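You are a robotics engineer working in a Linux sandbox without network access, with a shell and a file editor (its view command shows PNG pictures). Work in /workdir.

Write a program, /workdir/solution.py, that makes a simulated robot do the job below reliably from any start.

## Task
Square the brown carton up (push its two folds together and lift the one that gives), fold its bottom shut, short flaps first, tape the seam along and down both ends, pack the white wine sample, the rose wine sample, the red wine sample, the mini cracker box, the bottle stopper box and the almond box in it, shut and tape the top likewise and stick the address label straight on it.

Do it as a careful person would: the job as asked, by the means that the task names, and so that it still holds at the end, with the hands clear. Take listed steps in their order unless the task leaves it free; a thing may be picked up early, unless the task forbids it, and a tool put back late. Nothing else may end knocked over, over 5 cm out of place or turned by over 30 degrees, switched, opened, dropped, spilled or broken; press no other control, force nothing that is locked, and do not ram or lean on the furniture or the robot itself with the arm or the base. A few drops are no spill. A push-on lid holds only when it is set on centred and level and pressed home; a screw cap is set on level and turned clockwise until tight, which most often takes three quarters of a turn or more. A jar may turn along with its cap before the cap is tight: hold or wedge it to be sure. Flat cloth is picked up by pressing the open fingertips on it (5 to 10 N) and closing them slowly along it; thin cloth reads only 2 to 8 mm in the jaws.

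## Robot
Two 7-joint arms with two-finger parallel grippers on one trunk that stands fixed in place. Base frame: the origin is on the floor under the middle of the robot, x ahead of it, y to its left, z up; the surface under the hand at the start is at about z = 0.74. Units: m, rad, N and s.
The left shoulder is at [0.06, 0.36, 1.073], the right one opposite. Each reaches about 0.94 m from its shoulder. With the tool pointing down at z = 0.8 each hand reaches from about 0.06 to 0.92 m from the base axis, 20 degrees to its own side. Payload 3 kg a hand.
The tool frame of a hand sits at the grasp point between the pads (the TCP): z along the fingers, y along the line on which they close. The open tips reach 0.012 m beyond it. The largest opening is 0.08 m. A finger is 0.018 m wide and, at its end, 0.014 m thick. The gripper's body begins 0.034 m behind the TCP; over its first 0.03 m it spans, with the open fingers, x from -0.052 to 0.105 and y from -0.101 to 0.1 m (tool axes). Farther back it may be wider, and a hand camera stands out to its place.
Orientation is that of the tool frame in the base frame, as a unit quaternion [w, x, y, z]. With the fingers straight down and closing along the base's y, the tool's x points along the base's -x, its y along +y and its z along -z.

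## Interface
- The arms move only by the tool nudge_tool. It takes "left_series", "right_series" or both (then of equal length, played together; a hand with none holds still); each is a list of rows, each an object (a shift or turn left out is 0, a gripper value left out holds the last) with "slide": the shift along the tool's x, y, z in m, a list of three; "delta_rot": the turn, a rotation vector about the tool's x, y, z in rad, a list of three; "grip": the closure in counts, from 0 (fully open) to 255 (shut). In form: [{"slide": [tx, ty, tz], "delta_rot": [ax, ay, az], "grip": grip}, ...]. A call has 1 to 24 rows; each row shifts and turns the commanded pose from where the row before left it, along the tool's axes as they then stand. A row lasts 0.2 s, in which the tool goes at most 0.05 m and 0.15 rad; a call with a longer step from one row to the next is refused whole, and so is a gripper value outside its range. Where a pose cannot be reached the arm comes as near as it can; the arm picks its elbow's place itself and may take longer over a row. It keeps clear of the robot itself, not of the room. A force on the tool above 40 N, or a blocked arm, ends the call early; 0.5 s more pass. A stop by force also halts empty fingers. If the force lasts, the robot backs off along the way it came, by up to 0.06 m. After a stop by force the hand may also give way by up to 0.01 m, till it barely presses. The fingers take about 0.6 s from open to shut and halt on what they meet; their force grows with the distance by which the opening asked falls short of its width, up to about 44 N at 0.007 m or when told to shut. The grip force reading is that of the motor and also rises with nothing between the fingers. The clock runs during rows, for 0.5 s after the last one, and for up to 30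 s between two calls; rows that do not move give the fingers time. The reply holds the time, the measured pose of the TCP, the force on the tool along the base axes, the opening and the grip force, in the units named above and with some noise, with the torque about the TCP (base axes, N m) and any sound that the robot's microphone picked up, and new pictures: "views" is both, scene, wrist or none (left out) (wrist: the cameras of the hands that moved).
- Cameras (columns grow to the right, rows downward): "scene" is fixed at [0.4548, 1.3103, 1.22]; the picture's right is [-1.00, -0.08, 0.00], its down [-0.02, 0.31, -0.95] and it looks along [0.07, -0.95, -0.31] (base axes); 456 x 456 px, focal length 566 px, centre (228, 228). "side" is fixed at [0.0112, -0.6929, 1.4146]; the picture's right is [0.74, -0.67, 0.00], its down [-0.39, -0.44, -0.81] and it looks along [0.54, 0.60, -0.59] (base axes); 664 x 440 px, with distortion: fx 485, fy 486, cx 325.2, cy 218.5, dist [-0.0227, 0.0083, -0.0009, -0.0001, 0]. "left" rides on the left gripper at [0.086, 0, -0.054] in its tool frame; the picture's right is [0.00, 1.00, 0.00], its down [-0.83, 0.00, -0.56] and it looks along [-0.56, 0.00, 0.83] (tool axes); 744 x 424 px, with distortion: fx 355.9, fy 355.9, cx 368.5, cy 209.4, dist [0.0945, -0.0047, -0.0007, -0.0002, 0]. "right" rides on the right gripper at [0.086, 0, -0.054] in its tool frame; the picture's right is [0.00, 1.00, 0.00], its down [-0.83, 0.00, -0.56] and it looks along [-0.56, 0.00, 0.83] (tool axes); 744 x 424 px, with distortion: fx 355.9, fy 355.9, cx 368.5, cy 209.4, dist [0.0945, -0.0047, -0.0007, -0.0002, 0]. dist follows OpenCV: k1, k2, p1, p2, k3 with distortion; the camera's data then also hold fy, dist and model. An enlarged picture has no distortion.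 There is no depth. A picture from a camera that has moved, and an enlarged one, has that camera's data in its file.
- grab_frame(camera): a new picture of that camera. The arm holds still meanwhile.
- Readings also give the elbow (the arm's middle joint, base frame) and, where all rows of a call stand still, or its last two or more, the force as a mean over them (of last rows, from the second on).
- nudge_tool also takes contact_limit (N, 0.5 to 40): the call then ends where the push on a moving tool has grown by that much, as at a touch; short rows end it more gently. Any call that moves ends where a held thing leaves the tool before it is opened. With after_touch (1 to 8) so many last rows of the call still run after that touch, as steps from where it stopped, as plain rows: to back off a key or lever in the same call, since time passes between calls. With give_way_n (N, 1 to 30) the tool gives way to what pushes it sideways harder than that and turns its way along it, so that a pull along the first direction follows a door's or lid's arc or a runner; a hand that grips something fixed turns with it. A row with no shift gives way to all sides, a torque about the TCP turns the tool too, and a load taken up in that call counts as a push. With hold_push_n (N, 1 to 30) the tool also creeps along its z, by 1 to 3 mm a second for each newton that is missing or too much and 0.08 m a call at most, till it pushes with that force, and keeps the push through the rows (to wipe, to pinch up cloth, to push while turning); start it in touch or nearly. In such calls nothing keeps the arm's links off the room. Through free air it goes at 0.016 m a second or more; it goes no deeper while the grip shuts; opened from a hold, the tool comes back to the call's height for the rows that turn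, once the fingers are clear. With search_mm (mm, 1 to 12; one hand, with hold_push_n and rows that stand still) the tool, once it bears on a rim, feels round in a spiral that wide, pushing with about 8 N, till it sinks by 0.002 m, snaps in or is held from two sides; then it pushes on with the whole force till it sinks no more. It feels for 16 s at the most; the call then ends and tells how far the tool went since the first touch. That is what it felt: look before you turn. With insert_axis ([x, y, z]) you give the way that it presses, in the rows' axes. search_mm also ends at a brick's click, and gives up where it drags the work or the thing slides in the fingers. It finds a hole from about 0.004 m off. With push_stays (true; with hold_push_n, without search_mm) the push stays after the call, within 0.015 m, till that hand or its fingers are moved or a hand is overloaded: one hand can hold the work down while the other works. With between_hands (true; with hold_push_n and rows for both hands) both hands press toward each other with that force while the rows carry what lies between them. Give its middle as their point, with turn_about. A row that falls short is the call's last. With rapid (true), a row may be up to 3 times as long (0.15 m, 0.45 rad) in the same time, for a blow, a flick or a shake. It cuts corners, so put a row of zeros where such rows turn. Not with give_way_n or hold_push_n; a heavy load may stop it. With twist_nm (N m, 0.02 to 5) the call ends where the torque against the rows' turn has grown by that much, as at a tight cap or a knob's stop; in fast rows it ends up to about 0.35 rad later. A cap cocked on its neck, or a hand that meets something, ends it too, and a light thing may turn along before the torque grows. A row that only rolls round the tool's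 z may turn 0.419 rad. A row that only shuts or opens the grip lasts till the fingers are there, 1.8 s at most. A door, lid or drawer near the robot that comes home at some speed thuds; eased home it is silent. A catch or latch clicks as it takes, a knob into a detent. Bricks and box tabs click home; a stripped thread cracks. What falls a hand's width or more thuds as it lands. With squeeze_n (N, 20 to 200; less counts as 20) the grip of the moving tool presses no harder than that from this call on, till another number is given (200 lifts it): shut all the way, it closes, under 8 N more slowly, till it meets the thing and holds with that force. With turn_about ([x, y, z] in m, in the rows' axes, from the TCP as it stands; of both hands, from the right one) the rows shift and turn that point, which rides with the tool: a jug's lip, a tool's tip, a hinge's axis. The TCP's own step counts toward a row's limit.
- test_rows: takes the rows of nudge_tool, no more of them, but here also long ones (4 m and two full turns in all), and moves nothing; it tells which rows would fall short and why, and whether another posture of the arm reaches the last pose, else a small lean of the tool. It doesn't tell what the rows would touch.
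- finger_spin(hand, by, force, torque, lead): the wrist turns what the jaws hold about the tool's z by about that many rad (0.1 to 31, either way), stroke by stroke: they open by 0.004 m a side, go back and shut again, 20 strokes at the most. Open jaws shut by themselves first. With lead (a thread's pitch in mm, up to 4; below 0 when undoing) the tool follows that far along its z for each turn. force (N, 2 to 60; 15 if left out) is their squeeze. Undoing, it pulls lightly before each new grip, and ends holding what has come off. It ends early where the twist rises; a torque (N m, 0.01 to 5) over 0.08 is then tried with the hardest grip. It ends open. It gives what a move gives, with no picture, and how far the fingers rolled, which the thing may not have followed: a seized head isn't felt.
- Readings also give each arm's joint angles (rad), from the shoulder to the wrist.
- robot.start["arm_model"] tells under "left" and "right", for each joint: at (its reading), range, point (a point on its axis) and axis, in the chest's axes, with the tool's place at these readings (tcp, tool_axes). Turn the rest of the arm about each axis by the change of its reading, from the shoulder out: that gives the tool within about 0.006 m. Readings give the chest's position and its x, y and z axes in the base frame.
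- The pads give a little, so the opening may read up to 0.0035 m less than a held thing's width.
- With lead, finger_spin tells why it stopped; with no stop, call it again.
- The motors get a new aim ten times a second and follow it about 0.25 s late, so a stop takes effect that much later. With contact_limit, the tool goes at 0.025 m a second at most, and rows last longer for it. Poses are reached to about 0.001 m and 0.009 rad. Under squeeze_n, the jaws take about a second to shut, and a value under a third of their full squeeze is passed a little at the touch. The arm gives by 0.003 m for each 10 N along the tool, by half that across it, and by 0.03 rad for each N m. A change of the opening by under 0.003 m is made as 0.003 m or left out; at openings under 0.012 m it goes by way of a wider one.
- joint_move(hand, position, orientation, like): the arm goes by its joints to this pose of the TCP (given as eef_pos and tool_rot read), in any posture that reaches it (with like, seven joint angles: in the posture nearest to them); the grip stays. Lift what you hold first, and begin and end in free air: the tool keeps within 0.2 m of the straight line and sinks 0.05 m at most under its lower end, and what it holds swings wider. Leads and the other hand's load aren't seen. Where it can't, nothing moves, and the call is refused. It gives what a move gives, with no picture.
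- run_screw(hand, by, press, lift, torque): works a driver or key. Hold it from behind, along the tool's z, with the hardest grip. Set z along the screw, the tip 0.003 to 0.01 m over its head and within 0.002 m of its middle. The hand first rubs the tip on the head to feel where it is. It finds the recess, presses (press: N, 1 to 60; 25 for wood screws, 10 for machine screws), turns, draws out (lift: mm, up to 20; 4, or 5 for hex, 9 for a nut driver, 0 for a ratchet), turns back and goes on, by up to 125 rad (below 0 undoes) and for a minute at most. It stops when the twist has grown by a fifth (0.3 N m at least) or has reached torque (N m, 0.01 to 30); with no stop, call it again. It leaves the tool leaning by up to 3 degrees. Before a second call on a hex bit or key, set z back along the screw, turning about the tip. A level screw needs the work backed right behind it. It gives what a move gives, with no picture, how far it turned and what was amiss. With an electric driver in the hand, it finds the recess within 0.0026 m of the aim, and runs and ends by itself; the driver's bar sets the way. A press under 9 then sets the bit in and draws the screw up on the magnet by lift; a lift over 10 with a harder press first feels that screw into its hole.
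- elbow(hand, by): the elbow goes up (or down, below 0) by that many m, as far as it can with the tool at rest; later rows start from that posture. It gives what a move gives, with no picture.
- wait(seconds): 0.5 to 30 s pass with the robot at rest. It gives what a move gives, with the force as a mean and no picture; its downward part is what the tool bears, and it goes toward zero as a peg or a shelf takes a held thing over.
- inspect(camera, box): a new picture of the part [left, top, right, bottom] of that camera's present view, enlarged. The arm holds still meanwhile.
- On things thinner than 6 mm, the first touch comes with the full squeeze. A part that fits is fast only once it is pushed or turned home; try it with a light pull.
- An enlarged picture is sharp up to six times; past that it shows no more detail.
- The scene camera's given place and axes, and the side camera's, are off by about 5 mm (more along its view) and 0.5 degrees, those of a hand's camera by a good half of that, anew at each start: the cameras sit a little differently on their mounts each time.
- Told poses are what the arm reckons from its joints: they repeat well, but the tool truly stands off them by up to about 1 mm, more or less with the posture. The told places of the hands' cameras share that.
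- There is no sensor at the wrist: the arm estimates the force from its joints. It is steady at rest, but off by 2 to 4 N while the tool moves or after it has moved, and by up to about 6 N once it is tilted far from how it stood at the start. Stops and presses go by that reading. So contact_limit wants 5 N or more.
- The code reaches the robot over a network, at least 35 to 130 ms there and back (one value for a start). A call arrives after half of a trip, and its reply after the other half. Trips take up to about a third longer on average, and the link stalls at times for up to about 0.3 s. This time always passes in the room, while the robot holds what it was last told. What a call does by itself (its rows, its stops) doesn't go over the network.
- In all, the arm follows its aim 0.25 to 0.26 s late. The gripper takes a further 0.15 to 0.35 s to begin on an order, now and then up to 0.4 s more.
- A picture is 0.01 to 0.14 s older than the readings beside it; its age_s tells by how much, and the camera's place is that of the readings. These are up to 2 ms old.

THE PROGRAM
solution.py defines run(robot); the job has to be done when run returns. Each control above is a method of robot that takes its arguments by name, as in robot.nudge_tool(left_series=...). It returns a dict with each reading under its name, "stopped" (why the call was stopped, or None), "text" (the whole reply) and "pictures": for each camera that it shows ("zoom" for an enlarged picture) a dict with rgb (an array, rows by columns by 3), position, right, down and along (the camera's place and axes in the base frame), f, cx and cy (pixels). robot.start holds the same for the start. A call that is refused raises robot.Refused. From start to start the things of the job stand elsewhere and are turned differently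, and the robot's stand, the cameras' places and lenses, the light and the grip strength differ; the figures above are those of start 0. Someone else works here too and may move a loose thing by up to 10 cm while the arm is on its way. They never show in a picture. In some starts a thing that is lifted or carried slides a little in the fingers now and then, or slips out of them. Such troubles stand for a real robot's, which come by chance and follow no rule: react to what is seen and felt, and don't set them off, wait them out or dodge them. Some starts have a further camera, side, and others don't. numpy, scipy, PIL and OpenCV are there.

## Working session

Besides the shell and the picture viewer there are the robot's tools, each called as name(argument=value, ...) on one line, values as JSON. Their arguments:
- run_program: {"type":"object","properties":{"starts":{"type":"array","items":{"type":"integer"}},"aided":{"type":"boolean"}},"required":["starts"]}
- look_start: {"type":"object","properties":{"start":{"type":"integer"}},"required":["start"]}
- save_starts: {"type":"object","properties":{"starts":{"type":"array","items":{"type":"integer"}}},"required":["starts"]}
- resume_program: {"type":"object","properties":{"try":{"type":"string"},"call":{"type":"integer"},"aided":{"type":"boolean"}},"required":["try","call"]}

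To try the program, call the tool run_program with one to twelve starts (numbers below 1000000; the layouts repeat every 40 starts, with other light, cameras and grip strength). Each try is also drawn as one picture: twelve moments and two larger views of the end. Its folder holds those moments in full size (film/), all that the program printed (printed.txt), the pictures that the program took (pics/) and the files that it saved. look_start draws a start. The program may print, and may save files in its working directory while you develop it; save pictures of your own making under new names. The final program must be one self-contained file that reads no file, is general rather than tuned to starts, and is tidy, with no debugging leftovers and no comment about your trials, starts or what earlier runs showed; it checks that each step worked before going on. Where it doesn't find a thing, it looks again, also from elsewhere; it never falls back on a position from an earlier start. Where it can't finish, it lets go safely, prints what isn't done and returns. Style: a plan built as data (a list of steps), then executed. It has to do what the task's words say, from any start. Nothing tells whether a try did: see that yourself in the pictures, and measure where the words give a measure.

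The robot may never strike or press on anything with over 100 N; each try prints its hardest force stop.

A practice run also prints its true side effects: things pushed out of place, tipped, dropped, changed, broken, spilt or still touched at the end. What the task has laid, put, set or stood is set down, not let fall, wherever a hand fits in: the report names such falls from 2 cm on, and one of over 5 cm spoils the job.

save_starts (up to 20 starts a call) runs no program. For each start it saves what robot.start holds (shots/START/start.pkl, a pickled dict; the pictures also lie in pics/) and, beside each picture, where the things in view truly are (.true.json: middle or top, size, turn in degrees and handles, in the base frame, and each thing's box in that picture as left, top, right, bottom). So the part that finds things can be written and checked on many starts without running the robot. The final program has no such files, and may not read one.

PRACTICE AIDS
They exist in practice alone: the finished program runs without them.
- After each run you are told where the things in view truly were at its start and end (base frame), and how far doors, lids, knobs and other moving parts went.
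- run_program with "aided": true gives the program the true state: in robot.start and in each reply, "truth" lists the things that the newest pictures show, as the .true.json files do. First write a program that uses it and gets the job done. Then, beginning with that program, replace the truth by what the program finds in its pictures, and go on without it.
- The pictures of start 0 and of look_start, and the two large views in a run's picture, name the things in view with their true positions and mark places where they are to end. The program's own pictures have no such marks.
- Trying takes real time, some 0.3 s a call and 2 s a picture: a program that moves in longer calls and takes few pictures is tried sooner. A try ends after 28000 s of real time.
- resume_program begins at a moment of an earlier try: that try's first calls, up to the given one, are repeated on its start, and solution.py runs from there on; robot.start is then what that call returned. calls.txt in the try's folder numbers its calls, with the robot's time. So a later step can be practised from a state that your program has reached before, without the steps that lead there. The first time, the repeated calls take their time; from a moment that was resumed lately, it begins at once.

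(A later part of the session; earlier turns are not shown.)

```bash
cd /workdir && python3 -c "
from PIL import Image
n=['547_right','549_right','551_right','553_right','557_left','558_right']
im=Image.new('RGB',(1200,456))
for i,k in enumerate(n):
    im.paste(Image.open(f'runs/119_start265/pics/{k}.png').resize((400,228)),(400*(i%3),228*(i//3)))
im.save('view/g265.png')"; cat src/d_things.py; cat src/z_dev.py | head -150
```

```text
# ---------------------------------------------------------------- the things of the job

@dataclass(frozen=True, eq=False)
class Shape:
    """A thing as it lies: its paint, the faces that bear it, and blocks (least and most corner) that it fills.

    It is looked for at the yaws, and taken as found if its outline matches so well.
    A hand takes it at the grip, across the width that it has there, or drags it by pressing on the top.
    If it stands on its edge, its underside faces left (1) or right (-1).
    """
    paint: tuple
    faces: np.ndarray
    blocks: tuple
    yaws: range = range(0, 180, 10)
    match: float = 0.4
    grip: np.ndarray = None
    width: float = 0.0
    top: np.ndarray = None
    underside: int = 0

    @property
    def size(self):
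        return np.ptp(np.reshape(self.blocks, (-1, 3)), axis=0)


@dataclass
class Place:
    """Where a thing is: its middle and the bearing of its length."""
    middle: np.ndarray
    yaw: float
    shape: Shape = None

    @property
    def along(self):
        return heading(self.yaw)

    @property
    def across(self):
        return heading(self.yaw + 90)

    @property
    def axes(self):
        return np.column_stack([self.along, self.across, UP])

    def at(self, along=0.0, across=0.0, up=0.0):
        return self.middle + self.axes @ (along, across, up)

    def outer(self, points):
        """Points given in the thing's own axes, in the base frame."""
        return points @ self.axes.T + self.middle

    def inner(self, points):
        return (points - self.middle) @ self.axes


def block_faces(least, most):
    """The top and the sides of a block."""
    (x0, y0, z0), (x1, y1, z1) = least, most
    foot, top = (np.array([(x0, y0, z), (x1, y0, z), (x1, y1, z), (x0, y1, z)]) for z in (z0, z1))
    sides = np.stack([foot, np.roll(foot, 1, 0), np.roll(top, 1, 0), top], 1)
    return np.concatenate([[top], sides]) if z1 > z0 else top[None]


def disc_faces(middle, radius):
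    return np.array([[middle + radius * heading(a + b) for b in (0, 20, 180, 200)] for a in range(0, 180, 20)])


def lying(paint, *size):
    """The shapes of a small box: on its broad side, on its narrow side and on its end."""
    def shape(length, width, height):
        block = (-length / 2, -width / 2, 0.001), (length / 2, width / 2, height)
        return Shape(paint, block_faces(*block), (block,), grip=(height - 0.003) * UP, width=width, top=height * UP)

    a, b, c = size
    return [shape(*sides) for sides in dict.fromkeys([(a, b, c), (a, c, b), (b, c, a)])]


def fallen_gun(roll, pitch):
    """The tape gun after a fall: rolled about its length, its nose raised. Upturned, its plate hides the tape."""
    rotation, underside, half = turn(ACROSS, -pitch) @ turn(AHEAD, roll), round(sin(roll)), 0.024 * UP
    cuts = [[SPOOL + 0.0535 * heading(90 + side * angle) + z * half for side, z in ((1, 1), (-1, 1), (-1, -1), (1, -1))]
            for angle in np.linspace(8, 172 if underside else 76, 8)]
    spool = np.array([[a[i - 1], a[i], b[i], b[i - 1]] for a, b in zip(cuts, cuts[1:]) for i in range(4)] + cuts[::7])
    bends = [ROLLER + ROLLER_RADIUS * heading(angle) for angle in (-130, -50, 30)] + [SPOOL + 0.0535 * heading(30)]
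    strip = np.array([[a + half, b + half, b - half, a - half] for a, b in zip(bends, bends[1:])])
    handle, nose = block_faces(HANDLE[0], (-0.04, *HANDLE[1][1:])), block_faces(*GUN_BLOCKS[2])
    plate = block_faces((-0.04, -0.036, 0), (0.09, 0.022, 0.003))
    lift = -(spool @ rotation[2]).min() * UP
    handle, spool, strip, nose, plate, grip, hub = (
        points @ rotation.T + lift
        for points in (handle, spool, strip, nose, plate, HANDLE_END, at_height(SPOOL, 0.018)))
    blocks = tuple((tuple(part.min((0, 1))), tuple(part.max((0, 1)))) for part in (handle, spool, nose, plate))
    return Shape((RED, ORANGE), np.concatenate([handle, spool] + [strip] * abs(underside)), blocks, range(0, 360, 5),
                 0.42, grip, 0.024, at_height(hub, spool[..., 2].max() + 0.003), underside)


LENGTH, WIDTH, DEPTH, FLAP = 0.241, 0.172, 0.101, 0.086
CORNER = LENGTH / 2 + 0.002
BOTTOM_UP, ON_END, UPRIGHT = TABLE + DEPTH + FLAP, TABLE + 2 * CORNER, TABLE + DEPTH + 0.002
GRIP, HANDLE_END, PLATE_EDGE = vec(-0.036, -0.018, 0.043), vec(-0.135, -0.018, 0.027), vec(-0.036, 0.008, 0.002)
SPOOL, ROLLER, ROLLER_RADIUS = vec(0.036, 0.009, 0.029), vec(0.141, -0.0505, 0.029), 0.012
HANDLE = (-0.152, -0.0285, 0.015), (-0.023, -0.0075, 0.042)
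GUN_BLOCKS = HANDLE, ((-0.018, -0.045, 0), (0.09, 0.063, 0.058)), ((0.09, -0.063, 0), (0.154, -0.007, 0.056))
IN_HAND = np.diag([-1.0, 1.0, -1.0])

# A colour is the range of each tone, measured from the table's own. A paint is one colour or several.
ANY = (-9, 9)
CARD = (-1.2, 0.7), (0.11, 0.36), (0.19, 0.52)
DIM_CARD = ANY, (0.03, 0.45), (0.1, 0.8)
PAPER = (0.22, 9), (-0.08, 0.15), (-0.05, 0.25)
CREAM = (0.05, 9), (-0.04, 0.2), (0.03, 0.3)
BLACK = (-9, -0.4), (-0.12, 0.17), (-0.07, 0.5)
GOLD = ANY, (-0.05, 0.16), (0.15, 0.7)
RED = ANY, (0.5, 9), (-0.05, 0.35)
AMBER = ANY, (0.19, 0.7), (0.13, 9)
ORANGE = ANY, (0.3, 0.7), (0.45, 9)
GLARE = (0.42, 9), (-0.08, 0.15), (-0.07, 0.25)

GUN, FRAIL = "tape gun", "mini cracker box"
FLAT_GUN = Shape(RED, np.concatenate([block_faces(*HANDLE), disc_faces(SPOOL + 0.025 * UP, 0.036)]), GUN_BLOCKS,
                 range(0, 360, 5), 0.7, GRIP, 0.022, vec(0.02, 0, 0.056))
UPTURNED_GUN = fallen_gun(180, 0)
GUNS_ON_EDGE = [fallen_gun(90, 6.5), *(fallen_gun(-90, pitch) for pitch in range(-39, 60, 12))]
BAR = (-0.052, -0.012, 0.02), (0.052, 0.012, 0.044)
TUMBLED_GUN = Shape(RED, block_faces(*BAR), (BAR,), match=0.1, top=0.04 * UP)  # known by its handle alone
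TABLE_TOP = (-0.4, -0.68, 0), (0.4, 0.68, 0)
BLANK = (-0.2035, -0.1368, 0.009), (0.2035, 0.1368, 0.009)
SHAPES = {
    "table": [Shape(((-0.55, 0.5), (-0.05, 0.05), (-0.06, 0.06)), block_faces(*TABLE_TOP), (TABLE_TOP,),
                    range(-30, 31, 3))],
    "carton": [Shape(CARD, block_faces(*BLANK), (((-0.205, -0.137, 0), (0.205, 0.137, 0.013)),), range(0, 180, 4))],
    GUN: [FLAT_GUN, UPTURNED_GUN, *GUNS_ON_EDGE, TUMBLED_GUN],
    "leaflet": [Shape((CREAM, CARD),
                      np.array([[(x, -0.21, 0), (x, 0.21, 0), (0.092, 0.21, 0.195), (0.092, -0.21, 0.195)]
                                for x in (0, 0.185)]),
                      tuple(((0.47 * z, -0.212, 0), (0.195, 0.212, z + 0.025)) for z in np.arange(0, 0.25, 0.04)),
                      range(-40, 41, 4))],
    "label": [Shape(PAPER, block_faces((-0.0575, -0.0385, 0.075), (0.0575, 0.0385, 0.075)),
                    (((-0.034, -0.06, 0), (0.086, 0.06, 0.075)), ((-0.057, -0.038, 0.07), (0, 0.038, 0.075))),
                    range(-80, 81, 10))],
    FRAIL: lying((ANY, (0, 0.33), (0.55, 9)), 0.085, 0.042, 0.034),
    "white wine sample": lying((ANY, (-9, -0.13), (0.05, 9)), 0.1, 0.036, 0.036),
    "red wine sample": lying(((-9, 0), (0.4, 9), (-0.25, 0.1)), 0.1, 0.036, 0.036),
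    "rose wine sample": lying(((-0.35, 9), (0.2, 0.55), (-0.17, 0.08)), 0.1, 0.036, 0.036),
    "almond box": lying((ANY, (-9, -0.04), (-9, -0.1)), 0.068, 0.042, 0.03),
    "bottle stopper box": lying((BLACK, GOLD, GLARE), 0.072, 0.032, 0.032),
}


def box_at(middle, yaw, hinges):
    """The standing box. Its middle is at the height of the upper flaps' hinges; its block leaves it a little play."""
    return Place(at_height(middle, hinges), yaw, Shape(CARD, None, (((-0.133, -0.098, -0.19), (0.133, 0.098, 0.095)),)))


@dataclass(frozen=True)
class Item:
    """A thing to pack: where along the box and how high the hand lets go, and the gap then cleared beside it."""
    name: str
    along: float
    height: float
    gap: tuple = ()


ITEMS = [
    Item("white wine sample", 0.0245, 0.796, (-0.046, 0.062)),
    Item("rose wine sample", -0.0255, 0.785, (-0.056, 0.052)),
    Item("red wine sample", 0.0245, 0.796, (-0.066, 0.042)),
    Item(FRAIL, -0.0255, 0.787, (-0.038, 0.038)),
    Item("bottle stopper box", 0.002, 0.781),
    Item("almond box", 0.0, 0.795),
]
MOVABLE = [GUN] + [item.name for item in ITEMS]


# ---------------------------------------------------------------- room
# What moves is filled with balls, each a row of x, y, z and radius.

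HAND_BALLS = np.array(
    [(0, y, z, 0.023) for y in np.linspace(-0.082, 0.082, 9) for z in (-0.057, -0.09)]
    + [(0.0845, 0, -0.054, 0.02), (0.05, 0, -0.085, 0.015), (-0.036, 0, -0.052, 0.018), (0, -0.065, -0.118, 0.025)]
    + [(0, 0, z, 0.046) for z in (-0.13, -0.17, -0.21, -0.25)])


def finger_balls(opening):
    return np.array([(0, side * (opening / 2 + out), z, 0.009) for side in (1, -1)
                     for out, z in ((0.007, 0.003), (0.009, -0.01), (0.013, -0.022), (0.017, -0.034))])


def carried(balls, *poses):
    """Balls given in the tool's axes, at each of the tool's poses."""
    return np.vstack([np.column_stack([balls[:, :3] @ rotation.T + p, balls[:, 3]]) for p, rotation in poses])


def hand_balls(opening, *poses):
    return carried(np.vstack([HAND_BALLS, finger_balls(opening)]), *poses)


@cache
def block_balls(least, most, step=0.025):
    """Points that fill a block."""
    return grid(*(np.append(first, span(first, last, step)) for first, last in zip(least, most)), 0)


def place_balls(place):
    return carried(np.vstack([block_balls(*block) for block in place.shape.blocks]), (place.middle, place.axes))


@dataclass
class Stage:
    """What a part of the job takes: ways of the hands, each as (hand, opening, poses), and balls for what they move."""
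    ways: list
    loads: list = ()

    def balls(self):
        return np.vstack([*self.loads, *(hand_balls(opening, *poses) for _, opening, poses in self.ways)])

    def comfort(self, rig, needed=0.0):
        """The least comfort of the arms, or the first that is less than needed."""
        least = np.inf
        for hand, _, poses in self.ways:
            least = min(least, rig.comfort(hand, poses))
            if least < needed:
                break
        return least


def room(balls, places):
    """The least gap between balls and things, 0.05 at most, and below zero where they cut into each other."""
    gap = 0.05
    for place in places:
        near = balls[np.hypot(balls[:, 0] - place.middle[0], balls[:, 1] - place.middle[1])
                     < place.shape.size.max() + 0.06]
        points = place.inner(near[:, :3])
        for least, most in place.shape.blocks:
            x, y, z = np.maximum(least - points, points - most).T
            outside = np.sqrt(np.maximum(x, 0) ** 2 + np.maximum(y, 0) ** 2 + np.maximum(z, 0) ** 2)
            gap = (outside + np.minimum(np.maximum(np.maximum(x, y), z), 0) - near[:, 3]).min(initial=gap)
    return gap


def behind(points, place, eye):
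    """Which points a thing of one block hides from an eye."""
    ends = [(corner - place.inner(eye)) / ((points - eye) @ place.axes + 1e-12) for corner in place.shape.blocks[0]]
    return np.minimum(*ends).max(-1) < np.maximum(*ends).min(-1, initial=1)


def covered(points, place, margin):
    """Which points lie over or under a thing, or within a margin of that."""
    flat = place.inner(points)[..., :2]
    return np.any([np.maximum(least[:2] - flat, flat - most[:2]).max(-1) < margin
                   for least, most in place.shape.blocks], 0)

import sys, pickle, base64, traceback, time
np.set_printoptions(precision=4, suppress=True, linewidth=200)
_LOG = open('log.txt', 'w'); TRUTH = {}; ROBOT = None
def log(*a): print(*a, file=_LOG, flush=True)
def note(r):
    tr = r.get('truth'); new = {}
    if tr:
        for t in (tr['things'] if isinstance(tr, dict) else tr): new[t['name']] = t
    TRUTH.update(new); return new
def peek(cam, show=True):
    new = note(ROBOT.grab_frame(camera=cam)); c = new.get('brown carton', {})
    if show: log('   PEEK', cam, c.get('centre'), c.get('yaw'), c.get('tilt'), ' '.join('%s=%.0f' % (''.join(w[0] for w in n.split()[2:]), t['now']) for n, t in sorted(new.items()) if 'now' in t and abs(t['now']) > 0.6 and 'left wall' not in n and 'back wall' not in n))
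def zoom(cam, P, half):
    c = CAMS[cam] if cam in CAMS else ROBOT.grab_frame(camera=cam)['pictures'][cam]
    if cam in ('scene', 'side'): CAMS[cam] = c
    d = np.asarray(P) - c['position']; z = d @ c['along']
    u = c['cx'] + c['f'] * (d @ c['right']) / z; v = c['cy'] + c['f'] * (d @ c['down']) / z; h = half * c['f'] / z
    H, W = c['rgb'].shape[:2]
    note(ROBOT.inspect(camera=cam, box=[int(max(0, u - h * W / H)), int(max(0, v - h)), int(min(W, u + h * W / H)), int(min(H, v + h))]))
CAMS = {}
Rig.force = lambda self, hand: np.array(self.reading[hand + "_contact_force"])
_call = Rig.call
def _logged(self, control, **a):
    aim = dict(self.aim); s = _call(self, control, **a); r = self.reading
    heard = [x for x in r['text'].split('\n') if 'heard' in x]
    for h in HANDS:
        if h + '_series' in a or a.get('hand') == h or np.linalg.norm(self.force(h)) > 7:
            p, R = self.pose(h); e = apart((p, R), aim[h])[1]; F = self.force(h); jm = control == 'joint_move' and a['hand'] == h
            loud = jm or s or heard or np.linalg.norm(F) > 7 or e > 0.025 or np.linalg.norm(p - aim[h][0]) > 0.004
            log('%s%.1f' % (' ' if loud else '.', r['clock']), h[0], np.round(p, 3), *(('jm', np.round(self.joints(h), 2)) if jm else ('e', np.round((p - aim[h][0]) * 1000).astype(int), '%.2f' % e, 'F', np.round(F).astype(int), 'w%.3f' % self.width(h), np.round(self.joints(h), 2) if e > 0.05 else '')), (s or '')[:70].replace('stopped in ', ''), *[x[:60] for x in heard])
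    return s
Rig.call = _logged
_N = [0]; STEP = ['']
def keep(eyes, hand, r):
    new = note(r); pic = dict(r['pictures'][hand]); pic['rgb'] = cv2.imencode('.png', pic['rgb'])[1]; _N[0] += 1
    pickle.dump(dict(hand=hand, tag=STEP[0], pic=pic, truth=dict(TRUTH), cams=_pack(eyes.cameras), places=_pack(eyes.places), reading={k: v for k, v in eyes.rig.reading.items() if k.startswith(('left', 'right', 'clock'))}), open('view%03d_%s_%s.pkl' % (_N[0], STEP[0], hand[0]), 'wb'))
def compare(name, place, least=0):
    try:
        per = 180; extra = ''
        if name == 'box':
            end = 'bottom' if place.middle[2] > 0.88 else 'top'
            P = [vec(*TRUTH['brown carton %s %s flap' % (s, end)]['pivot']) for s in ('front', 'back')]
            t = Place((P[0] + P[1]) / 2, bearing(TRUTH['brown carton front %s flap' % end]['axis']))
            extra = ' '.join('%s%.0f' % (s[0], TRUTH['brown carton %s %s flap' % (s, end)]['now']) for s in ('left', 'right', 'front', 'back')) + ' w%.0f z%.3f' % (TRUTH['brown carton right wall']['now'], t.middle[2])
        else:
            q = TRUTH[{'carton': 'brown carton', 'tube': 'brown carton', GUN: 'red tape gun', 'label': 'address label', 'leaflet': 'carton leaflet'}.get(name, name)]
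            t = Place(vec(*q['centre']), q['yaw']); extra = ('tilt %d' % q['tilt'] if q['tilt'] else '') + (' shape%d' % SHAPES[name].index(place.shape) if place.shape in SHAPES.get(name, [0])[1:] else '')
            if name == 'carton': t.middle = t.at(0.085); per = 360
            if name == 'tube': a = TRUTH['brown carton right wall']['now']; t.middle = t.at(0.17 * cos(a)); extra = 'angle %.0f' % a
            if name == 'leaflet': t.middle = t.at(0, -0.092)
            if name in ('label', 'leaflet'): t.yaw += 90
        d = (place.middle - t.middle)[:2]
        if np.linalg.norm(d) >= least: log('    CMP', name, np.round(place.middle[:2], 3), '%.0f' % place.yaw, 'err', np.round(d * 1000).astype(int), '%.1f' % wrap(place.yaw - t.yaw, per), extra)
    except KeyError: pass
def packed(item):
    box = JOB.box; out = []
    for i in ITEMS[:ITEMS.index(item) + 1]:
        if t := TRUTH.get(i.name): c = box.inner(vec(*t['centre'])); out.append('%s %d,%d,%d y%d t%d' % (i.name[:3], c[0] * 1000, c[1] * 1000, t['centre'][2] * 1000 - 740, wrap(t['yaw'] - box.yaw - 90, 180), t['tilt']))
    log('    IN', ' | '.join(out))
def true_seat(p, R):
    t = TRUTH.get('red tape gun')
    return np.round((R.T @ (vec(*t['centre']) - p) - IN_HAND @ (vec(0, 0, .029) - GRIP)) * 1000) if t else ''
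def tape_pictures(box):
    if ZOOMS:
        zoom('scene', box.at(0, 0, -0.02), 0.17)
def label_report(box):
    if t := TRUTH.get('address label'): log('    LABEL', np.round(box.inner(vec(*t['centre'])) * 1000), 'yaw %.1f tilt %s' % (wrap(t['yaw'] + 90 - box.yaw, 180), t['tilt']))
_suppress = suppress
class suppress(_suppress):
    def __exit__(self, t, e, tb):
        if e: log('SUPPRESSED', str(e)[:90], ' '.join(f.name for f in traceback.extract_tb(tb)))
        return super().__exit__(t, e, tb)
ZOOMS = True; _T = [0]
def trouble(job):
    log('TROUBLE %s @%s' % (str(sys.exc_info()[1])[:110], ' '.join(f.name + ':%d' % f.lineno for f in traceback.extract_tb(sys.exc_info()[2])[1:])))
    _T[0] += 1; _save(job, 't%d' % _T[0])
    if _T[0] > 11: raise KeyboardInterrupt
def _pack(o):
    if isinstance(o, Place): return {'__place': (o.middle, o.yaw, next(((n, i) for n, L in SHAPES.items() for i, s in enumerate(L) if s is o.shape), o.shape and 'box'))}
    if isinstance(o, Camera): return {'__cam': (o.error, o.table)}
    if isinstance(o, tuple) and len(o) == 2 and isinstance(o[1], Hold): return {'__held': (o[0], vars(o[1]))}
    if isinstance(o, dict): return {k: _pack(v) for k, v in o.items()}
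    return o
def _unpack(o):
    if not isinstance(o, dict): return o
    if '__cam' in o: return Camera(*o['__cam'])
    if '__held' in o: h = Hold(**o['__held'][1]); return o['__held'][0], GUN_HOLD if h == GUN_HOLD else h
    if '__seat' in o: return None
    if '__place' in o:
        m, y, s = o['__place']; return box_at(m, y, m[2]) if s == 'box' else Place(m, y, s and SHAPES[s[0]][s[1]])
    return {k: _unpack(v) for k, v in o.items()}
def _save(job, name):
    pickle.dump({'job': _pack({k: v for k, v in vars(job).items() if k not in ('rig', 'eyes')}), 'eyes': _pack({k: v for k, v in vars(job.eyes).items() if k != 'rig'}), 'aim': job.rig.aim, 'truth': TRUTH, 'clock': ROBOT.wait(seconds=0.5)['clock']}, open('state_%s.pkl' % name, 'wb'))
NAMES = 'look room square stand fold tape gun flip pack0 pack1 pack2 pack3 pack4 pack5 fold2 tape2 gun2 label press clear'.split()
def run(robot):
    global ROBOT, JOB
    ROBOT = robot; note(robot.start); JOB = job = Job(robot); first = 0; assert len(NAMES) == len(PLAN)
    CAMS.update({k: v for k, v in robot.start.get('pictures', {}).items() if k in ('scene', 'side')})
    if STATE:
        st = pickle.loads(base64.b64decode(STATE)); first = NAMES.index(FIRST)
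        vars(job).update(_unpack(st['job'])); vars(job.eyes).update(_unpack(st['eyes'])); job.rig.aim = {h: st['aim'][h] if apart(st['aim'][h], job.rig.pose(h))[0] < 0.012 else job.rig.pose(h) for h in HANDS}; TRUTH.update(st['truth'])
        job.gun_home = job.gun_home or job.eyes.places.get(GUN)
        with suppress(Exception): CAMS['side'] = ROBOT.grab_frame(camera='side')['pictures']['side']
    try:
        if EXP:
            job.rig.aim = {h: job.rig.pose(h) for h in HANDS}
            if not exp(job): return
        if STATE and AFTER_TROUBLE: clear_hands(job)
        for name, step in list(zip(NAMES, PLAN))[first:]:
            _save(job, name); STEP[0] = name
            if name == LAST: break
            log('==', name, '%.0f' % job.rig.reading['clock'], time.strftime('%H:%M'))
            if not carry_out(job, step) and step.needed: log('GAVE UP'); break
        else: _save(job, 'end'); log('DONE')
    except KeyboardInterrupt: log('TOO MANY')
    except Exception: log('CRASH', traceback.format_exc()[-700:])
```

View /workdir/view/g265.png

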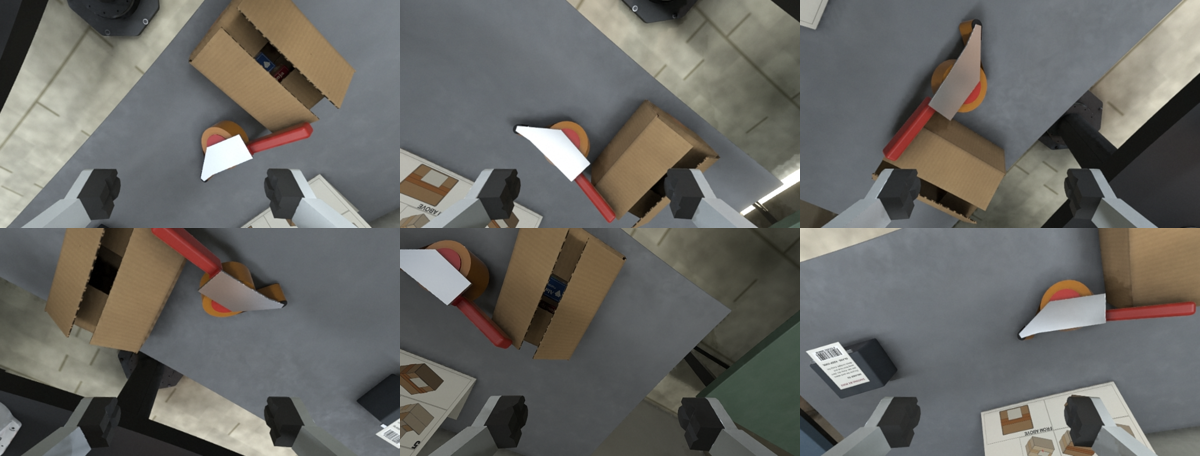

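```bash
cd /workdir && cat src/e_views.py; cat runs/119_start265/pics/547_right.json; ls tools dev; cat tools/vis.py | head -40
```

```text
# ---------------------------------------------------------------- pictures
# A thing is known by its paint and its faces, which are flat and have four corners each.

def tones(rgb):
    """Lightness, red against green and green against blue, all as logarithms."""
    r, g, b = np.moveaxis(np.log(rgb.astype(np.float32) + 12), -1, 0)
    return np.stack([(r + g + b) / 3, r - g, g - b], -1)


def likeness(colours, paint):
    """From 0 to 1, how well tones lie in the ranges of any of a paint's colours."""
    depths = [(np.minimum(colours - least, most - colours) / np.float32([0.4, 0.06, 0.06])).min(-1)
              for least, most in np.float32(paint).reshape(-1, 3, 2).transpose(0, 2, 1)]
    return np.clip(np.max(depths, 0) + 0.5, 0, 1)


def sampled(image, pixels):
    """An image's values at a table of pixels, zero outside of it."""
    return cv2.remap(image, pixels.astype(np.float32), None, cv2.INTER_LINEAR)


@dataclass
class Camera:
    """What is learnt of a hand's camera: how it is shifted and turned on its mount, and the table's tones in it."""
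    error: np.ndarray = field(default_factory=lambda: np.zeros(6))
    table: np.ndarray = field(default_factory=lambda: np.zeros(3, np.float32))


class View:
    """A picture from a hand's camera. Its screens are the places of things that hide what lies behind them."""

    def __init__(self, camera, picture):
        self.camera, self.picture = camera, picture
        self.tones = tones(cv2.GaussianBlur(picture["rgb"], (0, 0), 0.7))
        self.clear = np.ones(self.tones.shape[:2], np.float32)
        self.screens = []
        self.told = np.column_stack([picture[axis] for axis in ("right", "down", "along")])

    @property
    def position(self):
        return self.picture["position"] + self.told @ self.camera.error[:3]

    @property
    def axes(self):
        return self.told @ cv2.Rodrigues(self.camera.error[3:])[0]

    def pixels(self, points):
        local = (points - self.position) @ self.axes
        x, y = np.moveaxis(np.clip(local[..., :2] / np.maximum(local[..., 2:], 1e-3), -2, 2), -1, 0)
        k1, k2, p1, p2, k3 = self.picture.get("dist", np.zeros(5))
        square = np.minimum(x * x + y * y, 2)
        lens = 1 + square * (k1 + square * (k2 + square * k3))
        u = x * lens + 2 * p1 * x * y + p2 * (square + 2 * x * x)
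        v = y * lens + 2 * p2 * x * y + p1 * (square + 2 * y * y)
        f = self.picture["f"]
        return np.stack([self.picture["cx"] + f * u, self.picture["cy"] + self.picture.get("fy", f) * v], -1)

    def colours(self, points):
        """The tones, less the table's, at a table of points, and how clearly each is seen."""
        pixels = self.pixels(points)
        clear = sampled(self.clear, pixels)
        for place in self.screens:
            clear *= ~behind(points, place, self.position)
        return sampled(self.tones, pixels) - self.camera.table, clear

    def hide(self, balls):
        """Marks what balls cover as not to be looked at."""
        middles, radii = balls[:, :3], balls[:, 3]
        depths = (middles - self.position) @ self.axes[:, 2]
        ranges = np.linalg.norm(middles - self.position, axis=1)
        for pixel, depth, reach, radius in zip(self.pixels(middles), depths, ranges, radii):
            if depth > 0.45 * reach > radius / 2:
                size = self.picture["f"] * (radius + 0.005) * reach / depth ** 2
                cv2.circle(self.clear, np.round(pixel).astype(int).tolist(), round(size), 0, -1)

    def planes(self, faces):
        """For each edge of the faces, the normal of the plane through it and the camera."""
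        corners = faces - self.position
        return unit(np.cross(corners, np.roll(corners, -1, 1))).reshape(-1, 3)

    def outline(self, faces):
        """Points on the faces' common outline: their edges, their places from the camera, and the way outward."""
        corners, planes = faces - self.position, self.planes(faces)
        first, second = corners.reshape(-1, 3), np.roll(corners, -1, 1).reshape(-1, 3)
        counts = np.clip(np.linalg.norm(unit(second) - unit(first), axis=1) / 0.012, 1, 20).astype(int)
        edges = np.repeat(np.arange(len(counts)), counts)
        shares = np.concatenate([(np.arange(count) + 0.5) / count for count in counts])
        points = first[edges] + (second - first)[edges] * shares[:, None]
        outward = planes * -np.sign((planes * np.repeat(corners.mean(1), 4, 0)).sum(1, keepdims=True))
        beside = (unit(points) + 0.001 * outward[edges]) @ outward.T
        free = ~(beside.reshape(len(points), -1, 4) < 0).all(2).any(1)
        return edges[free], points[free], outward[edges[free]]

    def shows(self, faces, index, paint):
        """Which points of one face, where it forms the outline, have its paint within and any other colour without."""
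        edges, points, outward = self.outline(faces)
        (outer, inner), clear = self.colours(self.position + unit(points) + 0.008 * np.array([outward, -outward]))
        shown = (np.linalg.norm(outer - inner, axis=1) > 0.08) & (likeness(inner, paint) > 0.3)
        return shown[(clear.min(0) == 1) & (edges // 4 == index)]

    def borders(self, faces, paint, reach):
        """Where paint ends near the faces' outline: edges, rays in the camera's axes, and how sharply (0 to 1)."""
        edges, points, outward = self.outline(faces)
        ranges = np.linalg.norm(points, axis=1, keepdims=True)
        offsets = ranges * 0.002 * np.arange(-1, 1.001, 1 / min(45, 7 + round(2500 * reach)))
        offsets *= offsets.shape[1] // 2
        colours, clear = self.colours(self.position + points[:, None] + offsets[..., None] * outward[:, None])
        drop = correlate1d(likeness(colours, paint), vec(1, 1, 1, 1, 0, -1, -1, -1, -1) / 4)
        contrast = np.linalg.norm(correlate1d(colours, vec(1, 0, -1), 1), axis=2)
        score = (np.maximum(drop, 0) * contrast * np.exp(-0.5 * (offsets / reach) ** 2)
                 * (minimum_filter1d(clear, 9) == 1))
        rows, best = np.arange(len(score)), score[:, 1:-1].argmax(1) + 1
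        before, peak, after = (score[rows, best + i] for i in (-1, 0, 1))
        nudge = np.clip((after - before) / (4 * peak - 2 * before - 2 * after + 1e-9), -0.5, 0.5)
        found = points + outward * (offsets[rows, best] + 0.002 * ranges[:, 0] * nudge)[:, None]
        sharpness = np.clip(drop[rows, best] * 2, 0, 1) * np.clip(peak / 0.03, 0, 1)
        seen = minimum_filter1d(clear, 13)[:, offsets.shape[1] // 2] == 1
        return edges[seen], found[seen] @ self.axes, sharpness[seen]


@dataclass
class Guess:
    """A thing's faces as they depend on some values, and how far off the values may be.

    After a fit, "seen" counts the points of its outline in the pictures, and "match" is the share that lie on borders.
    """
    paint: tuple
    faces: object
    values: np.ndarray
    spread: np.ndarray
    seen: int = 0
    match: float = 0.0


def fit(views, guesses, reaches=(0.012, 0.006, 0.003), cameras=()):
    """Moves the guesses, and any cameras on their mounts, till the outlines lie on the borders in the views."""
    slots = [(guess, "values") for guess in guesses] + [(camera, "error") for camera in cameras]
    first = [getattr(*slot) for slot in slots]
    spread = np.concatenate([guess.spread for guess in guesses] + [np.repeat([0.003, 0.005], 3)] * len(cameras))
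    cuts = np.cumsum([len(values) for values in first])[:-1]

    def gaps(guess, borders):
        faces = guess.faces(guess.values)
        return np.concatenate([(view.planes(faces)[edges] @ view.axes * rays).sum(1)
                               for view, (edges, rays, _) in zip(views, borders)])

    def misfit(steps, reach):
        for slot, values, change in zip(slots, first, np.split(steps * spread, cuts)):
            setattr(*slot, values + change)
        off = np.concatenate(list(map(gaps, guesses, found))) / (reach / 3)
        return np.append(np.sign(off) * np.sqrt(np.concatenate(weights) * np.log1p(off ** 2)), steps)

    steps = np.zeros(len(spread))
    for reach in reaches:
        found = [[view.borders(guess.faces(guess.values), guess.paint, reach) for view in views] for guess in guesses]
        weights = [np.concatenate([sharpness for _, _, sharpness in borders]) for borders in found]
        steps = least_squares(misfit, steps, args=(reach,), ftol=1e-3, max_nfev=8).x
        misfit(steps, reach)
    for guess, borders, weight in zip(guesses, found, weights):
        guess.seen = len(weight)
        guess.match = weight @ (np.abs(gaps(guess, borders)) < reaches[-1]) / max(guess.seen, 1)


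class Chart:
    """A level grid over the table, with how much the views show a paint, or something else, at each point."""

    def __init__(self, views, paint, level, cell):
        x, y = np.meshgrid(np.arange(0.1, 1.4, cell), np.arange(-0.95, 0.95, cell))
        self.cell, self.points = cell, np.stack([x, y, np.full_like(x, level)], -1)
        seen = [view.colours(self.points) for view in views]
        count = sum(clear for _, clear in seen)
        self.painted = sum(likeness(colours, paint) * clear for colours, clear in seen) / (count + 0.1)
        self.bare = (count + 0.05) / (count + 0.1) - self.painted

    def search(self, faces, yaws):
        """Score, middle and yaw at which the faces, seen from above, best cover the paint and leave none around."""
        half = math.ceil(np.linalg.norm(faces[..., :2], axis=2).max() / self.cell) + 6
        best = -np.inf, None, None
        for yaw in yaws:
            inside = np.zeros((2 * half + 1, 2 * half + 1), np.float32)
            for face in (faces @ turn(UP, yaw).T)[..., :2] / self.cell + half:
                cv2.fillConvexPoly(inside, np.round(face).astype(np.int32), 1)
            around = cv2.dilate(inside, cv2.getStructuringElement(cv2.MORPH_ELLIPSE, (11, 11))) - inside
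            score = sum(cv2.filter2D(layer, -1, part / part.sum(), borderType=cv2.BORDER_CONSTANT)
                        for layer, part in ((self.painted, inside), (self.bare, around))) - 1
            if score.max() > best[0]:
                best = score.max(), at_height(self.points.reshape(-1, 3)[score.argmax()], TABLE), yaw
        return best
{"position": [0.4647, 0.0876, 1.2013], "right": [0.8062, 0.5917, 0.0002], "down": [0.5477, -0.7463, 0.3783], "along": [0.224, -0.3049, -0.9257], "f": 355.9, "cx": 368.5, "cy": 209.4, "fy": 355.9, "dist": [0.0945, -0.0047, -0.0007, -0.0002, 0], "model": "radial", "age_s": 0.044}dev:
common.py
e1.py
e10.py
e11.py
e12.py
e13.py
e14.py
e15.py
e16.py
e17.py
e18.py
e19.py
e2.py
e20.py
e3.py
e4.py
e5.py
e6.py
e7.py
e8.py
e9.py
e_dab.py
e_flip.py
e_hump.py
e_peek.py
f_eyes_truth.py
final_109.py
final_119.py
lib0.py
lib1.py
src_ctx10
src_ctx11
src_ctx12
src_ctx13
src_ctx14
src_ctx6
src_ctx7
src_ctx8
src_deep
src_pre_tidy
src_run105
src_run107
src_run109
src_run119
x1.py
x2.py
x_card.py
x_crack.py
x_drop.py
x_edge.py
x_far.py
x_more.py
x_near.py
x_roll.py
x_slip.py
x_survey.py
x_tilt.py
x_true.py
x_wall.py
x_wrist.py

tools:
all.sh
build.py
data.py
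env.py
fe.py
final.py
fs.py
g.sh
h1.py
hs.py
k1.py
kin.py
l.sh
last.sh
lay.py
lb.py
lg.sh
n2.py
n3.py
ortho.py
p3.py
p5.py
p6.py
p7.py
same.py
sh.py
sheet.py
sub.py
sum.sh
summ.py
t.sh
t6.py
tb.py
tl.py
tri.py
v5.py
vis.py
w.sh
wk.py
wrap.py
exec(open('/workdir/tools/data.py').read())
import time
LOG=[]
def log(*a): LOG.append(a)
def views_of(shots,cams):
    out=[]
    for s in shots:
        v=View(cams[s['hand']],s['pic']); r=s['reading']; h=s['hand']
        def pose(h):
            w,x,y,z=r[h+'_tool_rot']; return np.array(r[h+'_eef_pos']),Rotation.from_quat([x,y,z,w]).as_matrix()
        o=OTHER[h]; arm=ARM[o].balls(np.array(r[o+'_joint angles'])[None])[0,:7]
        v.hide(np.vstack([carried(finger_balls(r[h+'_grip_width']),pose(h)),hand_balls(r[o+'_grip_width'],pose(o)),np.insert(arm,3,.07,1)])); out.append(v)
    return out
def draw(v,guesses,reach=None,k=1):
    im=cv2.resize((v.picture['rgb']*(.6+.4*v.clear[...,None])).astype(np.uint8),None,fx=k,fy=k,interpolation=cv2.INTER_CUBIC)
    for g in guesses:
        F=g.faces(g.values); e,p,o=v.outline(F)
        for q in v.pixels(v.position+p): cv2.circle(im,np.int32((q+.5)*k).tolist(),1,(0,255,255),-1)
        if reach:
            e,r,s=v.borders(F,g.paint,reach)
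            for q,w in zip(v.pixels(v.position+r@v.axes.T),s):
                if w>.3: cv2.circle(im,np.int32((q+.5)*k).tolist(),1,(255,0,255),-1)
    return im
def sheet(ims,cols,w=None):
    if w: ims=[cv2.resize(i,(w,w*i.shape[0]//i.shape[1]),interpolation=cv2.INTER_AREA) for i in ims]
    H=max(i.shape[0] for i in ims); W=max(i.shape[1] for i in ims); ims=[np.pad(i,((0,H-i.shape[0]),(0,W-i.shape[1]),(0,0))) for i in ims]
    while len(ims)%cols: ims.append(ims[0]*0)
    cv2.imwrite('/workdir/view/a.png',np.vstack([np.hstack(ims[i:i+cols]) for i in range(0,len(ims),cols)])[...,::-1])
def true_places(truth):
    T={}
    for n,t in truth.items():
        if 'yaw' not in t or 'centre' not in t: continue
        p=Place(at_height(t['centre'],TABLE),t['yaw'])
        if n=='brown carton': T['carton']=Place(p.at(.085),p.yaw)
        elif n=='red tape gun': T['tape gun']=p
        elif n=='address label': T['label']=Place(p.middle,p.yaw+90)
        elif n=='carton leaflet': T['leaflet']=Place(p.at(0,-.092),p.yaw+90)
        elif n in SHAPES: T[n]=p
    for n,p in T.items(): p.shape=SHAPES[n][0]
    return T
```

```bash
cd /workdir && cat src/m_layout.py; cat tools/build.py; cat dev/e_peek.py
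```

```text
# ---------------------------------------------------------------- making room

def boxing_stage(spot):
    """All that is done to the standing box."""
    boxes = [box_at(spot.middle, spot.yaw, hinges) for hinges in (BOTTOM_UP, UPRIGHT)]
    stages = [*map(taping_stage, boxes), *map(folding_stage, boxes), turning_stage(boxes[0]), laying_stage(boxes[1])]
    return Stage([way for stage in stages for way in stage.ways], [load for stage in stages for load in stage.loads])


def box_work(job):
    return boxing_stage(job.spot)


def on_table(job, place, margin):
    return covered(place_balls(place)[:, :3], job.eyes.places["table"], -margin).all()


def best_place(job, places, stage_at, cost):
    """The place for a stage that best weighs the arms' comfort against what is in the way and a further cost."""
    balls = stage_at(Place(TABLE * UP, 0, places[0].shape)).balls()
    costs = [job.crowding(carried(balls, (at_height(place.middle, 0), place.axes))) + cost(place) for place in places]
    best, least = None, 3.0
    for index in np.argsort(costs):
        needed = 0.25 - (least - costs[index]) / 2
        if needed > 0.24:
            break
        comfort = stage_at(places[index]).comfort(job.rig, max(needed, 0.03))
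        if comfort > max(needed, 0.03):
            best, least = places[index], costs[index] + 2 * max(0, 0.25 - comfort)
    log('    best', best and (best.middle[:2], best.yaw), '%.2f' % least)  # dev
    if not best:
        raise Trouble("there is no room to work in")
    return best


def choose_places(job):
    """Chooses where the box will stand and where the flat carton is squared up."""
    blank, gun = job.eyes.places["carton"], job.eyes.places[GUN]
    fetching = hand_balls(0.05, *GUN_HOLD.way(gun))
    spots = [box_at(p, p[2], BOTTOM_UP)
             for p in grid(np.arange(0.47, 0.62, 0.02), np.arange(-0.1, 0.27, 0.02), range(-15, 16, 5))]
    spots = [spot for spot in spots if on_table(job, spot, 0.005) and taping_slack(spot) > 0.012]
    job.spot = best_place(job, spots, boxing_stage,
                          lambda spot: abs(spot.middle[0] - 0.53) + 0.3 * abs(spot.middle[1] - 0.11)
                          + 0.002 * abs(spot.yaw) + 0.3 * (room(fetching, [spot]) < 0))
    flats = [Place(at_height(p, TABLE), p[2], blank.shape)
             for p in grid(np.arange(0.5, 0.67, 0.02), np.arange(-0.1, 0.17, 0.02), range(-110, -59, 10))]
    job.flat = best_place(job, [flat for flat in flats if on_table(job, flat, 0.01)], squaring_stage,
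                          lambda flat: 0.2 * np.linalg.norm(flat.middle - blank.middle)
                          + 0.5 * abs(flat.middle[0] - 0.58) + 0.3 * abs(flat.middle[1] - 0.02)
                          + 0.001 * abs(flat.yaw + 90))


def busy_room(stage):
    """Balls for the room that a stage takes near the table."""
    balls = stage.balls()
    return balls[balls[:, 2] - balls[:, 3] < TABLE + 0.12]


def packable(job, place, others, holds=PACKING_HOLDS):
    return any(hold.suits(job.rig, place, others, packing_goal(job.spot)) for hold in holds)


def item_parking(job, name, hold, busy):
    """The nearest place that is out of the way and good for packing from; the right hand just passes an item on."""
    now, others = job.eyes.places[name], job.eyes.others(name)
    box = [box_at(job.spot.middle, job.spot.yaw, UPRIGHT)] * (hold.hand == LEFT)
    places = [Place(at_height(p, TABLE), p[2], now.shape)
              for p in grid(np.arange(0.34, 0.85, 0.025), np.arange(-0.2, 0.75, 0.025), range(0, 360, 45))
              if all(0.36 < stretch(hand, p) < 0.78 for hand in (LEFT, hold.hand))]
    twist = hold.twist(hold.pose(now))
    places.sort(key=lambda place: math.dist(place.middle, now.middle)
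                + 0.0005 * abs(hold.twist(hold.pose(place)) - twist))
    return next((place for gap in (0.035, 0.015) for place in places
                 if on_table(job, place, 0.025) and room(place_balls(place), others) > gap
                 and (hold.hand == RIGHT or room(busy, [place]) > 0.015)
                 and packable(job, place, others + box, PACKING_HOLDS[:2])
                 and hold.level.suits(job.rig, place, others, hold.pose(now))), None)


def gun_parking(job, busy, hold=GUN_HOLD):
    """The gun's own place, or the nearest to it that is out of the way."""
    home, now, others = job.gun_home, job.eyes.places[GUN], job.eyes.others(GUN)
    places = [Place(at_height(p, TABLE), p[2], FLAT_GUN)
              for p in grid(np.arange(0.38, 0.87, 0.02), np.arange(-0.7, -0.05, 0.02), range(-105, 106, 15))]
    places.sort(key=lambda place: np.linalg.norm(place.middle - home.middle) + 0.002 * abs(place.yaw))
    return next((place for place, gap in [(home, 0.003), *product(places, [0.012])]
                 if gun_fits(job, place, gap) and room(busy, [place]) > gap + 0.004
                 and room(hand_balls(0.05, GUN_HOLD.pose(place)), others) > gap - 0.003
                 and gun_suits(job, place, job.spot)
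                 and (hold is GUN_HOLD or hold.level.suits(job.rig, place, others, hold.pose(now)))), None)


def move_thing(job, name, busy):
    """Sets a thing down where it is out of the way and easy to take. Tells whether there was a way to try that."""
    hold = first_hold(job, name, GUN_HOLDS if name == GUN else MOVING_HOLDS)
    place = hold and (gun_parking(job, busy, hold) if name == GUN else item_parking(job, name, hold, busy))
    if place and take(job, name, [hold], hold.level.pose(place)):
        put_at(job, replace(place, shape=job.eyes.places[name].shape))
    return bool(place)


def clear_items(job, busy, names):
    """Moves those of some items that are in the way, or hard to take for packing, and any that hem them in."""
    places, box = job.eyes.places, box_at(job.spot.middle, job.spot.yaw, UPRIGHT)
    for _ in range(16):
        awkward = [name for name in names
                   if room(busy, [places[name]]) < 0.006
                   or not packable(job, places[name], job.eyes.others(name) + [box])]
        log('    awkward', awkward)  # dev
        if not awkward:
            return
        beside = [item.name for item in ITEMS if item.name in places and item.name not in awkward
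                  and room(place_balls(places[item.name]), [places[name] for name in awkward]) < 0.03]
        if not (any(move_thing(job, name, busy) for name in awkward + beside)
                or any(drag_thing(job, name) for name in sorted(awkward + beside, key=FRAIL.__eq__))):
            break
    raise Trouble(f"the {awkward[0]} cannot be got at")


def make_room(job):
    """Moves the gun and the items out of the way of the work, and to where they can be taken later."""
    choose_places(job)
    dragging = list(map(place_balls, drag_way(job.box, job.flat, job.crowding)))
    squaring, boxing = squaring_stage(job.flat), boxing_stage(job.spot)
    coming = Stage(squaring.ways + boxing.ways, dragging + squaring.loads + boxing.loads)
    clear_items(job, busy_room(coming), [item.name for item in ITEMS])
    put_gun_away(job, lambda job: coming)
"""build.py [RUN[_startN] STATE [FIRST]] [-l LAST] [-x exp.py]: dev solution.py; prints try and call for resume"""
import sys,glob,base64,pickle,re
a=sys.argv[1:]; last=None
if '-l' in a: i=a.index('-l'); last=a[i+1]; del a[i:i+2]
exp=''
if '-x' in a: i=a.index('-x'); exp=open(a[i+1]).read(); del a[i:i+2]
src=''.join(open(f).read() for f in sorted(glob.glob('/workdir/src/[a-z]_*.py')) if not f.endswith('y_run.py'))
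state=first=None
if a:
    r,_,s=a[0].partition('_')
    d=glob.glob('/workdir/runs/%03d_start%s'%(int(r),s or '*'))[0]; raw=open(glob.glob(f'{d}/**/state_{a[1]}.pkl',recursive=True)[0],'rb').read()
    state=base64.b64encode(raw).decode(); first=a[2] if len(a)>2 else a[1]; clock=pickle.loads(raw)['clock']
    c=[l.split() for l in open(d+'/calls.txt') if re.match(r'\d+ ',l)]
    c=min((x for x in c if x[3]=='wait'),key=lambda x:abs(float(x[1])-clock)); print('try',d.split('/')[-1],'call',c[0],'(dt %.2f)'%(float(c[1])-clock))
open('/workdir/solution.py','w').write(src+exp+f'AFTER_TROUBLE={bool(a and re.match(r"t[0-9]",a[1]))}\nEXP={bool(exp)}\nSTATE={state!r}\nFIRST={first!r}\nLAST={last!r}\n')
compile(open('/workdir/solution.py').read(),'s','exec')
def exp(job):
    r = job.rig.reading
    log([l for l in r['text'].split('\n') if re.match('clock|.*eef_pos|.*contact_force|.*heard|.*stop', l)])
    peek('scene')
```

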